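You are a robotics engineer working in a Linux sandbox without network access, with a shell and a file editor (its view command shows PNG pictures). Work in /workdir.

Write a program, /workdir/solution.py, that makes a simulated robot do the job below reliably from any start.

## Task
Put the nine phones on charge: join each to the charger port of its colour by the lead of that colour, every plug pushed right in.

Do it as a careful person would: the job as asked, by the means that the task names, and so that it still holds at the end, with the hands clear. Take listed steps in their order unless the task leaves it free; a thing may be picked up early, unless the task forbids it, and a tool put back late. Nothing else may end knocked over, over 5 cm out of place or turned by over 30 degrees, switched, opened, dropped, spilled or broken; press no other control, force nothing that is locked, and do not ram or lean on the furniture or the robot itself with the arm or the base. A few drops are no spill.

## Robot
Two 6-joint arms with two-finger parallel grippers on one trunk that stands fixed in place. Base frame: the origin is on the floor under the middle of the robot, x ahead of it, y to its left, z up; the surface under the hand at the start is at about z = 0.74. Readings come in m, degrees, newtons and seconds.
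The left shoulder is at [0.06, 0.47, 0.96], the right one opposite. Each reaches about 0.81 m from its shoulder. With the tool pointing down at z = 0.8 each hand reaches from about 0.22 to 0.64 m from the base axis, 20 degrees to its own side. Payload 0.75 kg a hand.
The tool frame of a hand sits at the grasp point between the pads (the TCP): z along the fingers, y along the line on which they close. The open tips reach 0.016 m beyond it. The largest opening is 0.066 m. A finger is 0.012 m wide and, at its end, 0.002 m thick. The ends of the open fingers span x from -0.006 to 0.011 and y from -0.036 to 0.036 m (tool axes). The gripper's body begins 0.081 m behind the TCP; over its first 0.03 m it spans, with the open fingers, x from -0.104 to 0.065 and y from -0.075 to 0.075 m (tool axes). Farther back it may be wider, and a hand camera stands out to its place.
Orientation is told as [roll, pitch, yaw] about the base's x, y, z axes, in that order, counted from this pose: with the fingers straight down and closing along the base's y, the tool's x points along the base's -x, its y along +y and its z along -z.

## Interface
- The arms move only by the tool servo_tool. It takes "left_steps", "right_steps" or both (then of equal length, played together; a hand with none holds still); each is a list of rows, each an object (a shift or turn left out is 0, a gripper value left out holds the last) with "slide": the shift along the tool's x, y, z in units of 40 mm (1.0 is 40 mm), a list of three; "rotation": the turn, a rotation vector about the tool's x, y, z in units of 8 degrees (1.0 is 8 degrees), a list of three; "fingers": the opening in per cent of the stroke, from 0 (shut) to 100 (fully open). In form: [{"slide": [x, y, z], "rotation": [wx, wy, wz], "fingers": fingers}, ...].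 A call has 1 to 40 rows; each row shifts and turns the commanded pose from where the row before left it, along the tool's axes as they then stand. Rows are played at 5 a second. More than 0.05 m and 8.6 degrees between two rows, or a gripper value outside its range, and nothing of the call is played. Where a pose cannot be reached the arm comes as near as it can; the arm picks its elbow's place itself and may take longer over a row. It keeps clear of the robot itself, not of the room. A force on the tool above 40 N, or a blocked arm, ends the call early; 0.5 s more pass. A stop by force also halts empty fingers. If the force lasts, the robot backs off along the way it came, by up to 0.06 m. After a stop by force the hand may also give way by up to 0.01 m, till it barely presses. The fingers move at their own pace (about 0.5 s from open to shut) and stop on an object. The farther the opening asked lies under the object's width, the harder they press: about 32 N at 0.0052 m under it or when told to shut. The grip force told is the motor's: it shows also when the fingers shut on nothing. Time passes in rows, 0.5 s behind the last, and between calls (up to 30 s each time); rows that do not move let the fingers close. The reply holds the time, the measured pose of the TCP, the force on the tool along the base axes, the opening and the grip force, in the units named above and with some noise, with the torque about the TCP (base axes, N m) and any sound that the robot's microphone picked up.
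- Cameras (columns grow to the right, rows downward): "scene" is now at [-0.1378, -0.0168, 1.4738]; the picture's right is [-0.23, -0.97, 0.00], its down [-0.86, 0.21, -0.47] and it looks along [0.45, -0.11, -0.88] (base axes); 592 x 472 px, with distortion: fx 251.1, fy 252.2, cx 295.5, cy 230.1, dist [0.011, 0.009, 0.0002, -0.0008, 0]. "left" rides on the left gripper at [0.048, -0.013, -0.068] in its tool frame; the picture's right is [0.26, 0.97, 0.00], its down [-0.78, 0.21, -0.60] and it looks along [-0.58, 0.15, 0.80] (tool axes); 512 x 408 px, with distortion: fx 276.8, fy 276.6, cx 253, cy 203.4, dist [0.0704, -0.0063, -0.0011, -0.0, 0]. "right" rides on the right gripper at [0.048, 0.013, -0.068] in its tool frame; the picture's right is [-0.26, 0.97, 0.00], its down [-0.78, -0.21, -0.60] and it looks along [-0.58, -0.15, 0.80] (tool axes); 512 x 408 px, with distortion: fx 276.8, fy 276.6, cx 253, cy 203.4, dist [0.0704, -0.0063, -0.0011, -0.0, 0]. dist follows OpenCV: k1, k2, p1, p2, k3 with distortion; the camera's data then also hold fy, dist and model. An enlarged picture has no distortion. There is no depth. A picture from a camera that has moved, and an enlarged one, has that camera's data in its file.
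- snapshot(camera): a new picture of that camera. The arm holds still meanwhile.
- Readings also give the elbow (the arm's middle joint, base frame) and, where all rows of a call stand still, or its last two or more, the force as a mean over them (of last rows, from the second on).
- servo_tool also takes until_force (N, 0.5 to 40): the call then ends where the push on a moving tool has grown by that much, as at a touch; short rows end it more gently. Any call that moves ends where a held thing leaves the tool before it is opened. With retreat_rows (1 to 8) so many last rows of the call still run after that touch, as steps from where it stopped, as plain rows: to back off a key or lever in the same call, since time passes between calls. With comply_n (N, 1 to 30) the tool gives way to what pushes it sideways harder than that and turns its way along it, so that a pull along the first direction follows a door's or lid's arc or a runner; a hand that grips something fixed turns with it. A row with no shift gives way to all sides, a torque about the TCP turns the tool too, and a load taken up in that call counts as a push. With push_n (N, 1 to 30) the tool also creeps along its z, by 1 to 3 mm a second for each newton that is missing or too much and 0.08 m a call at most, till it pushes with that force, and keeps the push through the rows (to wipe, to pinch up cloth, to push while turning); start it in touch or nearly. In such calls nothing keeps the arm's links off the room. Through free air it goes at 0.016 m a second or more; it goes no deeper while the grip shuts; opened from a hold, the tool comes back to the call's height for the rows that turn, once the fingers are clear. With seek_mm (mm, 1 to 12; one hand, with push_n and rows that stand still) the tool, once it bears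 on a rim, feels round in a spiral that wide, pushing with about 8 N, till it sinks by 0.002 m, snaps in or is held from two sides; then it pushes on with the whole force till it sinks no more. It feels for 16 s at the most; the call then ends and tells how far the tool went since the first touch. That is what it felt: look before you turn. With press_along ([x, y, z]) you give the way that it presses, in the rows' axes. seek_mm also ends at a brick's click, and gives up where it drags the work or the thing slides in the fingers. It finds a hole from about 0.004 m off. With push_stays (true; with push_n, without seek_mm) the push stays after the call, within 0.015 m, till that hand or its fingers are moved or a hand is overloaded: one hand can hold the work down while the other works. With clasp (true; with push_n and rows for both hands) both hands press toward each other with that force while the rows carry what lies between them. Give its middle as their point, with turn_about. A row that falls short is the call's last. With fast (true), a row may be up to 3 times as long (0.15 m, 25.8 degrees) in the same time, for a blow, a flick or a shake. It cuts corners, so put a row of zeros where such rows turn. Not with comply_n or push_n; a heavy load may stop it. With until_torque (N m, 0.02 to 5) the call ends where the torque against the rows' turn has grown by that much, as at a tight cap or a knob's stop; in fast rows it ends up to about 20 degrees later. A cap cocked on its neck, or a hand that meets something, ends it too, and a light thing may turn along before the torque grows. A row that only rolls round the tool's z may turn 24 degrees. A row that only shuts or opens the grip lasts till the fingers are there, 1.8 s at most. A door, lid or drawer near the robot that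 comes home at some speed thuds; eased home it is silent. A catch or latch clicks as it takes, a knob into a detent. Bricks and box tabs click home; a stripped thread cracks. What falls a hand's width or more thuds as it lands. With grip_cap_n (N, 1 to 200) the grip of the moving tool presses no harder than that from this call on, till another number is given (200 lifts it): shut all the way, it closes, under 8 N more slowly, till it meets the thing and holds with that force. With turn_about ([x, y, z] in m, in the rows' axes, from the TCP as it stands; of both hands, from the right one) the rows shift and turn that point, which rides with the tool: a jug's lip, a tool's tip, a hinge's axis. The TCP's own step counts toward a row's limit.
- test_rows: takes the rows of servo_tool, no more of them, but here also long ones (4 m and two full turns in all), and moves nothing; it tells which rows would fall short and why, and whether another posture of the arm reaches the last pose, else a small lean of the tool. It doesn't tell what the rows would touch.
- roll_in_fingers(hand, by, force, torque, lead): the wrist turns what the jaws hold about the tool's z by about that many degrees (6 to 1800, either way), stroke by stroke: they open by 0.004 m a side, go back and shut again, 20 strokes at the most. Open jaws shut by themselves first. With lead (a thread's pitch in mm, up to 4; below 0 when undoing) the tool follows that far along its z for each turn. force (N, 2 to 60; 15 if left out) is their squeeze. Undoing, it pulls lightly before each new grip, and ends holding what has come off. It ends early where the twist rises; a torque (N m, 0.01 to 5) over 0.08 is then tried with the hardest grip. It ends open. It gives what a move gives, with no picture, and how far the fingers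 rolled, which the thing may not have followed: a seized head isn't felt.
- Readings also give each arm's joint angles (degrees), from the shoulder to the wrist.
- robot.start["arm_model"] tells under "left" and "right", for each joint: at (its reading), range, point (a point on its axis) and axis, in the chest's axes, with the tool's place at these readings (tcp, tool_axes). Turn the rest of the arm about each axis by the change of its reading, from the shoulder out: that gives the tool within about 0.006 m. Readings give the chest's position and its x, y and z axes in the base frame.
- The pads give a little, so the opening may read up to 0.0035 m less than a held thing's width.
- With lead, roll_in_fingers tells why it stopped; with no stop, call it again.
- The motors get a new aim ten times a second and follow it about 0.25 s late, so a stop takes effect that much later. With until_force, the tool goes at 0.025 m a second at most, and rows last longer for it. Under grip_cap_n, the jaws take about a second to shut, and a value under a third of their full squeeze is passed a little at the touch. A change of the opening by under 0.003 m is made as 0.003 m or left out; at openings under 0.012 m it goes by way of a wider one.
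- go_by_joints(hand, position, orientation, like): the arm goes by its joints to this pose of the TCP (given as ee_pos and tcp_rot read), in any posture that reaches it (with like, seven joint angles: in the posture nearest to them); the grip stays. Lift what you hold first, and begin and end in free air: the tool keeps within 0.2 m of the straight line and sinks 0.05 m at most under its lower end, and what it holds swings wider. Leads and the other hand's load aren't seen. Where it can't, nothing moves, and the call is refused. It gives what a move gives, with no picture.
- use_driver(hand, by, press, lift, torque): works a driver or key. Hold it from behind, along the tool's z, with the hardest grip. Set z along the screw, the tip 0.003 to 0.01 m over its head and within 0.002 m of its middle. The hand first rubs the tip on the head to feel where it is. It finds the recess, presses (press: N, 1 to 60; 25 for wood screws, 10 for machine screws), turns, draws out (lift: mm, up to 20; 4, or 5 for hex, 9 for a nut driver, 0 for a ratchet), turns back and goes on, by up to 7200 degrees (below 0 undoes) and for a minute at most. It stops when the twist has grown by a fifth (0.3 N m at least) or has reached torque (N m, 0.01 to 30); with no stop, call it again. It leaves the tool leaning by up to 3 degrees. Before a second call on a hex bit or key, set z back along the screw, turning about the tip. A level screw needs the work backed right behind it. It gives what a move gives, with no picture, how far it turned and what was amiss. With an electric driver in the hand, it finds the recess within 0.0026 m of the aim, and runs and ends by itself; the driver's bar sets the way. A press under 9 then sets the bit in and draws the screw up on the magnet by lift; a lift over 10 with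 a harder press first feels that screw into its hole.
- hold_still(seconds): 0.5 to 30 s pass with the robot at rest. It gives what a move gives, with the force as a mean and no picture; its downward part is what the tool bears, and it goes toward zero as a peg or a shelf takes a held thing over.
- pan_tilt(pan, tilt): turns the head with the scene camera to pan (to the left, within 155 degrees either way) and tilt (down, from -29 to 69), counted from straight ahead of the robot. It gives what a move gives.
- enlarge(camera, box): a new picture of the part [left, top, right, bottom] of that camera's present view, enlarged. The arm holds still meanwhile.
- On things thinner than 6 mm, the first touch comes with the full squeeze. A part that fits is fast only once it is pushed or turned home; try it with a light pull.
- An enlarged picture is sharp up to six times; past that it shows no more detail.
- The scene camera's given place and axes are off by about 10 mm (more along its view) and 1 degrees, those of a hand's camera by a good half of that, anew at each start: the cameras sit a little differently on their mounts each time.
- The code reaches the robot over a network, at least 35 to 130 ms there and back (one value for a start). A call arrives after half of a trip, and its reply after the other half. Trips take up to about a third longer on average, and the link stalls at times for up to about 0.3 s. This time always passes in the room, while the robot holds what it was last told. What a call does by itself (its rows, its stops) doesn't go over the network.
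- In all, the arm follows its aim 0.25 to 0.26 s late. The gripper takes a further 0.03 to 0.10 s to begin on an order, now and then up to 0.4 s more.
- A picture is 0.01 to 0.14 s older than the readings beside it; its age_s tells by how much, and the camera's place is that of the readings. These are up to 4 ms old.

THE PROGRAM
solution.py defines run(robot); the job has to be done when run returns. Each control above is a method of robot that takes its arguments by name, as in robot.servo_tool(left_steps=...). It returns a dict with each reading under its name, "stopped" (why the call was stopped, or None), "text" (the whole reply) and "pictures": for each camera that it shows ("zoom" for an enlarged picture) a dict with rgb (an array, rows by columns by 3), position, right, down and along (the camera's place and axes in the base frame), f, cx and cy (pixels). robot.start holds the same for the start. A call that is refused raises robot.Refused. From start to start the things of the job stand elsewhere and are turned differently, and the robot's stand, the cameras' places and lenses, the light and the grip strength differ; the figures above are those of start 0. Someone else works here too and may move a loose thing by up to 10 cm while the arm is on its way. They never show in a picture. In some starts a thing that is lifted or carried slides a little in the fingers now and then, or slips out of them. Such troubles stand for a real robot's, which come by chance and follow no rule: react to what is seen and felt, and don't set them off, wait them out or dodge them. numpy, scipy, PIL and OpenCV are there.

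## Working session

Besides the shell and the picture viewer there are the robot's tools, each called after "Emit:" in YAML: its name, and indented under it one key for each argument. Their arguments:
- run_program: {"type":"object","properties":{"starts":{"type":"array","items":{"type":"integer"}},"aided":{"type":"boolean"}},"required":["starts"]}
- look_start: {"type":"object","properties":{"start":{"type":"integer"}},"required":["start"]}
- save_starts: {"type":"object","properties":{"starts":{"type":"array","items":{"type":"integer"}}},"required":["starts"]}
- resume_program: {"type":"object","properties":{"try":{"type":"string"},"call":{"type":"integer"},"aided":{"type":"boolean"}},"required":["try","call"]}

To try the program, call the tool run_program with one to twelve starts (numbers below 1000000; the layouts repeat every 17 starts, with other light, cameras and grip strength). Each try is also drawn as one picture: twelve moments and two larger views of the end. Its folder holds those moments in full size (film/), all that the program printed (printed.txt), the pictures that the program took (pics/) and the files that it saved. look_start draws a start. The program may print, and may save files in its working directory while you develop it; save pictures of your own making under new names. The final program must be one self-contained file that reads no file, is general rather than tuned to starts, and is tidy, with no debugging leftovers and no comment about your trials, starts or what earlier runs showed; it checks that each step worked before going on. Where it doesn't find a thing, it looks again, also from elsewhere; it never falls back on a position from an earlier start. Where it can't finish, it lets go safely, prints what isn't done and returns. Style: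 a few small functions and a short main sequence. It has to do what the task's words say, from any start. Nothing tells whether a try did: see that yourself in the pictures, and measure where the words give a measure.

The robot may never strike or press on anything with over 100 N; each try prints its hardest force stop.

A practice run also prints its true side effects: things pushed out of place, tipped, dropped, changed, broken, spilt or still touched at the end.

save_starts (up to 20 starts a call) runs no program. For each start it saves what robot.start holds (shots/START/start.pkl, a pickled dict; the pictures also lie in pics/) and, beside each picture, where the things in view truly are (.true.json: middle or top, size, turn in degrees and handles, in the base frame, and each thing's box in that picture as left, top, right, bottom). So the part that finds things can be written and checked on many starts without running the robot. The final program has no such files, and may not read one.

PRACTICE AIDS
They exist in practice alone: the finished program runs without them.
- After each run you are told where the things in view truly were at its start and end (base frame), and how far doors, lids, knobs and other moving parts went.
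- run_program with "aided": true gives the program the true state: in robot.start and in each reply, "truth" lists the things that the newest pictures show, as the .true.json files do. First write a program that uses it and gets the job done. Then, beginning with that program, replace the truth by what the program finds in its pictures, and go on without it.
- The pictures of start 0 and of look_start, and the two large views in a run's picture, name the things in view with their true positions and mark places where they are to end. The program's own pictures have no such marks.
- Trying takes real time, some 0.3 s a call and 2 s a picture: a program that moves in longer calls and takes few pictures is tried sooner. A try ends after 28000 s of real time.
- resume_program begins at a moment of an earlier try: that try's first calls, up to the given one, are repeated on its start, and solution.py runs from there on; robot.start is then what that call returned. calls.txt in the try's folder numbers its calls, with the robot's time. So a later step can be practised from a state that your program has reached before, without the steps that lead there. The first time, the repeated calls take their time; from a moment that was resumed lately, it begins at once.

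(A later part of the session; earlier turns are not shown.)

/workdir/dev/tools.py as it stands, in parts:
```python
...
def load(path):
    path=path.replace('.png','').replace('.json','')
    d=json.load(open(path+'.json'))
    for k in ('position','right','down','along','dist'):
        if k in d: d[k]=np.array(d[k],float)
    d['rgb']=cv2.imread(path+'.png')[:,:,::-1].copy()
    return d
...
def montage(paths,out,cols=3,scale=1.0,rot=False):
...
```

```bash
cd /workdir/dev; python endv.py 048; sed -n '/def covers/,$p' ../src/f_work.py; grep -n "snaps\|pops" ../src/*.py
```

```text
    def covers(self):
        """What the fingers and the held plug hide."""
        plug = [apply(self.pose @ self.held, part) for part in (self.kind.body, self.kind.metal)]
        return finger_covers(self.pose, self.width, -self.sign) + plug

    def viewpoint(self, port, gap):
        """The pose, with the nose this many mm before the port, from which the port shows best between the fingers."""
        covers = [apply(inv(self.pose @ self.seat), cover) for cover in self.covers()]

        def worth(tip):
            rim = apply(inv(self.pose_for(port, tip) @ self.seat) @ port, self.kind.rim)
            return min(gaps(self.camera.raw, rim, covers).min(), 6) - norm(tip[1:]) / 4

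        tip = max([(-gap, y, z) for y in range(-12, 13, 2) for z in range(-6, 9, 2)], key=worth) #DBG
        say('   viewpoint', tip, round(worth(tip) + norm(tip[1:]) / 4, 1)) #DBG
        return self.pose_for(port, max([(-gap, y, z) for y in range(-12, 13, 2) for z in range(-6, 9, 2)], key=worth))

    def sight_port(self, colour, port, reach):
        """The port, moved within its plane to where the camera sees it past the held plug, or None."""
        picture = self.look(apply(port, box_around(0, [0, 0.01 + reach, 0.006 + reach])))
        hole = find_port(picture, colour, self.kind, port, reach, self.covers())
        if hole is None:
            say('   port not found', round(float(find_port.score), 2)) #DBG
            return None
        seen, share = fit_port(picture, self.kind, hole, spread_of((2, 2, 2), (1, 0.4, 0.4)), self.covers())
        say('   port', round(float(find_port.score), 2), round(share, 2), difference(port, seen) * U, 'nose', self.nose_at(seen) * 1e3) #DBG
        middle, eye = apply(inv(port), [seen[:3, 3], picture.eye])
        return port @ frame(middle - (middle - eye) * middle[0] / (middle - eye)[0]) if share > 0.55 else None

    def line_up(self, colour):
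        """Measure the held plug beside its port, then the port from the front; returns the port's pose.

        A port that the fingers hide from every side is placed by the ports seen before."""
        port = self.station @ port_place(colour, self.kind)
        self.move(self.pose_for(port, (-32, -self.aside(colour), 2)), step=0.025)
        self.measure_grip(colour)
        for gap, astray in ((20, 0), (14, 0), (18, 4), (18, -4)):
            self.move(self.viewpoint(shifted(port, astray * MM * Y), gap), step=0.02)
            seen = self.sight_port(colour, port, 0.01)
            if seen is not None:
                self.nudge(self.viewpoint(seen, 13))
                nearer = self.sight_port(colour, seen, 0.002)
                return seen if nearer is None else nearer
        say('TROUBLE (blind)') #DBG
        return port

    def sweep_in(self, colour, port):
        """Bring the nose to its port along the face, so that no cable stays between the two."""
        aside = min(self.aside(colour), 20)
        for tip in ((-10, -aside, 0), (-4, -aside, 0), (-4, -2, 0)):
            self.nudge(self.pose_for(port, tip), free=False)

    def touch(self, port, aim):
        """Feed the plug's tip to the port's mouth."""
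        for gap in (4, 2, 0, 0, 0):
            self.nudge(self.pose_for(port, (-gap, *aim)), free=gap == 2)
            say('     gap', gap, self.nose_at(port) * 1e3) #DBG
            if gap == 0 and norm(self.nose_at(port)[1:] / MM - aim) < 0.6:
                return

    def bear(self, port, aim, force):
        """Push the held plug on toward the back of its port; returns where its tip then is, in mm."""
        self.push(self.pose_for(port, (min(self.nose_at(port)[0] / MM + 2, 11), *aim)), port[:3, 0], force)
        say('   press', force, self.nose_at(port) / MM, self.reply[self.side + '_contact_force'], self.snaps) #DBG
        return self.nose_at(port) / MM

    def press(self, port, aim):
        """Push harder step by step, as long as the plug goes in; tells whether it snapped home, and how deep the port's mouth lay.

        A plug may latch a little short of its stop, so a snap under a light push is followed by a firmer one."""
        snaps, tips = self.snaps, [self.nose_at(port) / MM]
        with suppress(Trouble):
            for force in FORCES:
                tips.append(self.bear(port, aim, force))
                stuck = 10 < force <= 21 and tips[-1][0] - tips[1][0] < (force - 9.5) / 7
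                if self.snaps > snaps or stuck or norm(tips[-1][1:] - aim) > 3 + force / 10:
                    break
            if self.snaps > snaps and self.load < FIRM:
                self.bear(port, aim, force + 4 * (force <= 21))
        self.relax()
        if self.snaps > snaps:
            return True, self.nose_at(port)[0] - self.kind.nose
        return False, tips[:2][-1][0] * MM

    def deepen(self, port, depth):
        """The port, moved along the line of sight to the depth at which it was felt; the station follows it."""
        sight = (port - self.pose @ self.seat)[:3, 3]
        shift = sight / (sight @ port[:3, 0]) * np.clip(depth, -3 * MM, 3 * MM)
        self.station[:3, 3] += 0.7 * shift
        return shifted(port, shift)

    def insert(self, colour):
        """Push the held plug right into its port; returns its seat."""
        for aims in AIMS:
            port = self.line_up(colour)
            self.station[:3, 3] += 0.7 * (port - self.station @ port_place(colour, self.kind))[:3, 3]
            self.sweep_in(colour, port)
            for aim in np.add(aims, (DRIFT * self.sign, 0)):
                self.touch(port, aim)
                home, depth = self.press(port, aim)
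                say('   IN' if home else 'MISSED', self.nose_at(port) * 1e3, aim, round(depth * 1e3, 1)) #DBG
                port = self.deepen(port, depth)
                if home:
                    return Seat(self, self.lean, port)
                self.nudge(self.pose_for(port, (-6, *aim)), free=False)
                self.check_grip(colour)
                if self.nose_at(port)[0] > max(depth, 0) + MM:
                    self.pull_out(port)
            self.move(self.pose_for(port, (-20, 0, 0)), step=0.01)
        raise Trouble("%s does not go in" % plug_name(colour, self.kind))

    def pull_out(self, seat):
        """Draw the held plug straight out of its port."""
        for force in FORCES:
            self.push(shifted(self.pose, -2 * MM * seat[:3, 0]), -seat[:3, 0], force)
            say('   pull', force, self.nose_at(seat) * 1e3, self.pops) #DBG
            if self.nose_at(seat)[0] < -2 * MM:
                break
        self.relax()
        if self.nose_at(seat)[0] > 0:
            self.let_go()
            raise Trouble("a plug does not come out")
        self.move(self.pose_for(seat, (-20, 0, 0)), step=0.01)

    def find_seated(self, colour, kind, seat, trusting):
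        """The pose of a plug that was pushed in here, or None. If trusting, a hidden plug counts as in unless its port shows empty."""
        plug, share = self.measure(colour, kind, seat, spread_of((5, 1.5, 1), 3))
        if share > 0.55:
            return plug
        picture = self.look(apply(seat, box_around(0, 0.016)))
        return seat if trusting and find_port(picture, colour, kind, seat, 0.003, picture.fingers, 0.7) is None else None
../src/b_arm.py:73:        self.snaps = self.pops = 0   # how often a plug was heard to latch, and to come out again
../src/b_arm.py:87:        self.snaps += (reply.get("heard") or "").count("snap")
../src/b_arm.py:88:        self.pops += (reply.get("heard") or "").count("pop")
../src/dbg.py:25:            if 'pictures' in r and name in ('enlarge', 'snapshot'):
../src/f_work.py:323:        say('   press', force, self.nose_at(port) / MM, self.reply[self.side + '_contact_force'], self.snaps) #DBG
../src/f_work.py:330:        snaps, tips = self.snaps, [self.nose_at(port) / MM]
../src/f_work.py:335:                if self.snaps > snaps or stuck or norm(tips[-1][1:] - aim) > 3 + force / 10:
../src/f_work.py:337:            if self.snaps > snaps and self.load < FIRM:
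../src/f_work.py:340:        if self.snaps > snaps:
../src/f_work.py:375:            say('   pull', force, self.nose_at(seat) * 1e3, self.pops) #DBG
../src/g_scene.py:18:            shot = self.robot.snapshot(camera="scene")["pictures"]["scene"]
../src/h_job.py:69:        return max(0, len(self.seats) - sum(hand.snaps - hand.pops for hand in self.hands) - self.false_alarms)
```

View /workdir/tmp/end.png

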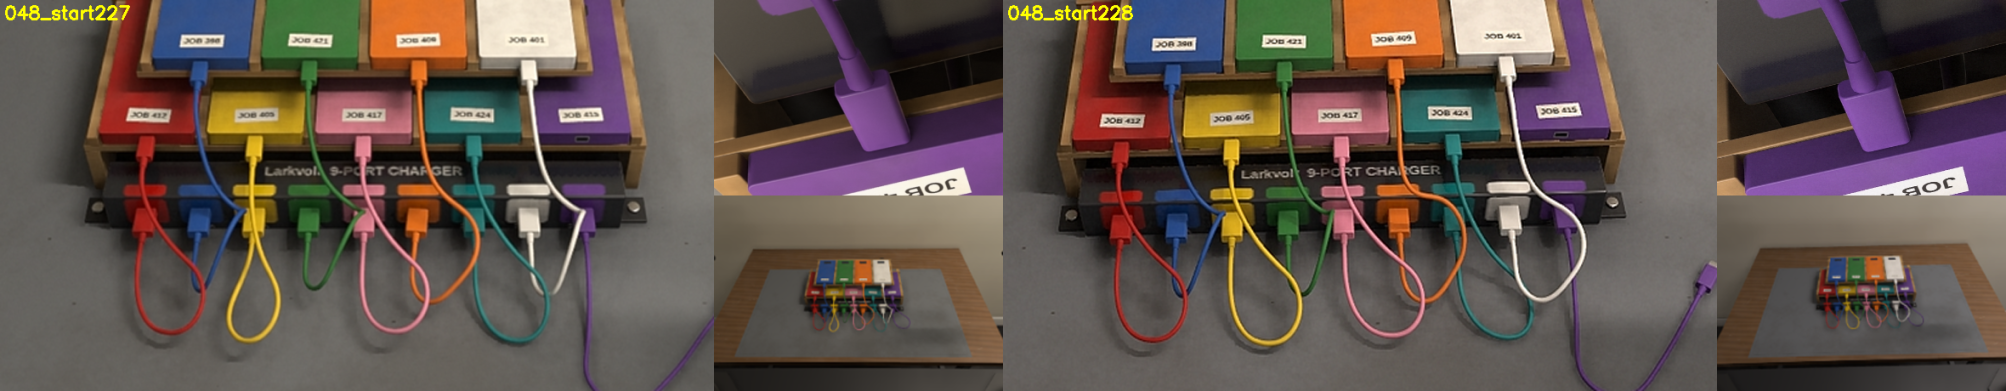

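```bash
cd /workdir; cmp solution.py runs/048_start228/solution.py && echo unchanged; grep -c -E "DBG|open\(|say\(|note\(" solution.py; cd dev; timeout 40 python - <<'EOF'
import glob, json, os, cv2, numpy as np
from tools import montage
d='/workdir/runs/048_start227'
fs=sorted(glob.glob(d+'/pics/*_zoom.json'),key=lambda f:int(os.path.basename(f).split('_')[0]))
target=np.array([.47,-.013,.762]); hits=[]
for f in fs:
    j=json.load(open(f)); p=target-j['position']
    if j['position'][2]>1.3 or p@j['along']<=0: continue
    u=p@j['right']/(p@j['along'])*j['f']+j['cx']; v=p@j['down']/(p@j['along'])*j['f']+j['cy']
    if -150<u<660 and -150<v<560:
        im=cv2.imread(f[:-4]+'png'); h=cv2.cvtColor(im,cv2.COLOR_BGR2HSV)
        if ((h[...,0]>6)&(h[...,0]<18)&(h[...,1]>170)&(h[...,2]>130)).mean()>.03:
            im=cv2.resize(im,(512,408)); cv2.putText(im,os.path.basename(f)[:-10],(3,26),0,.9,(0,255,255),2); hits.append(im)
print(len(hits)); montage(hits[-12:],'/workdir/tmp/a.png',4,.8)
EOF
```

```text
unchanged
0
7
```

View /workdir/tmp/a.png

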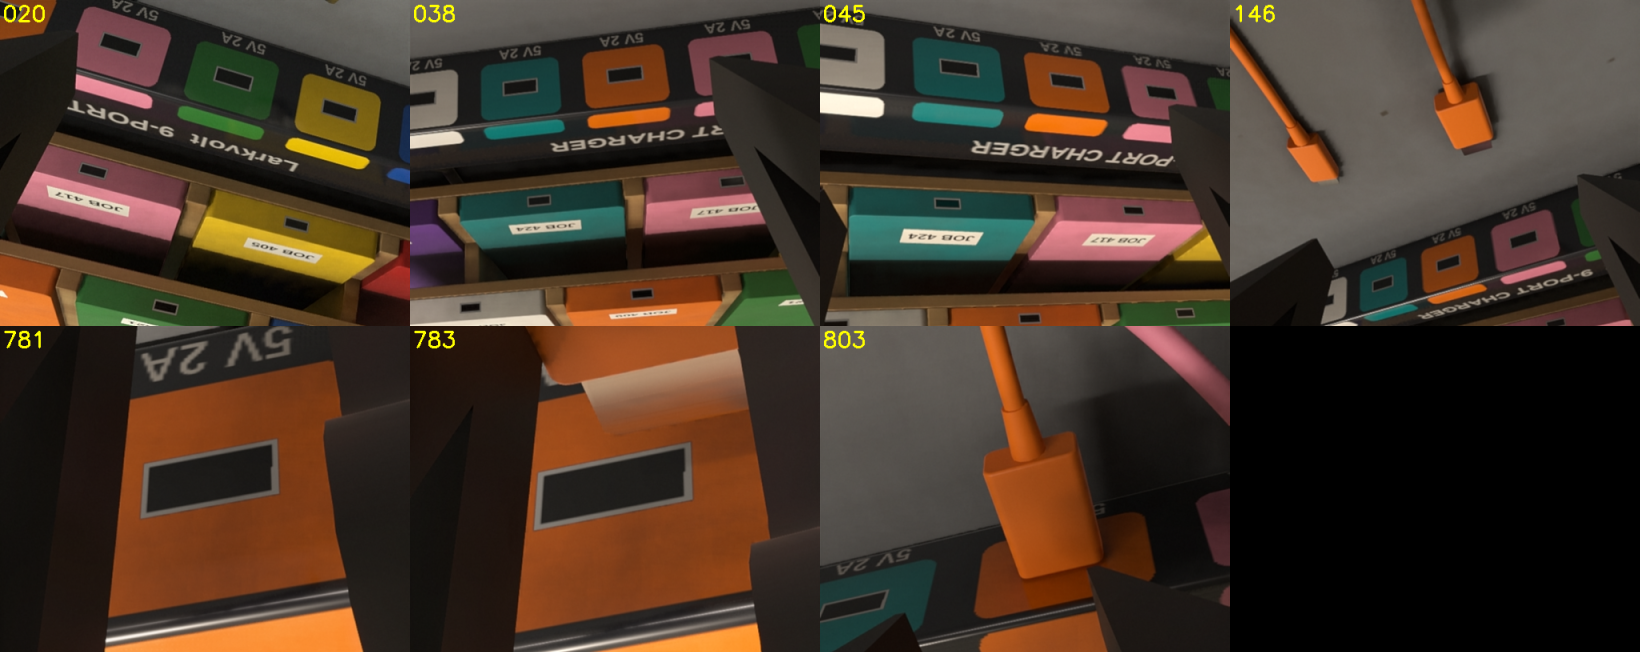

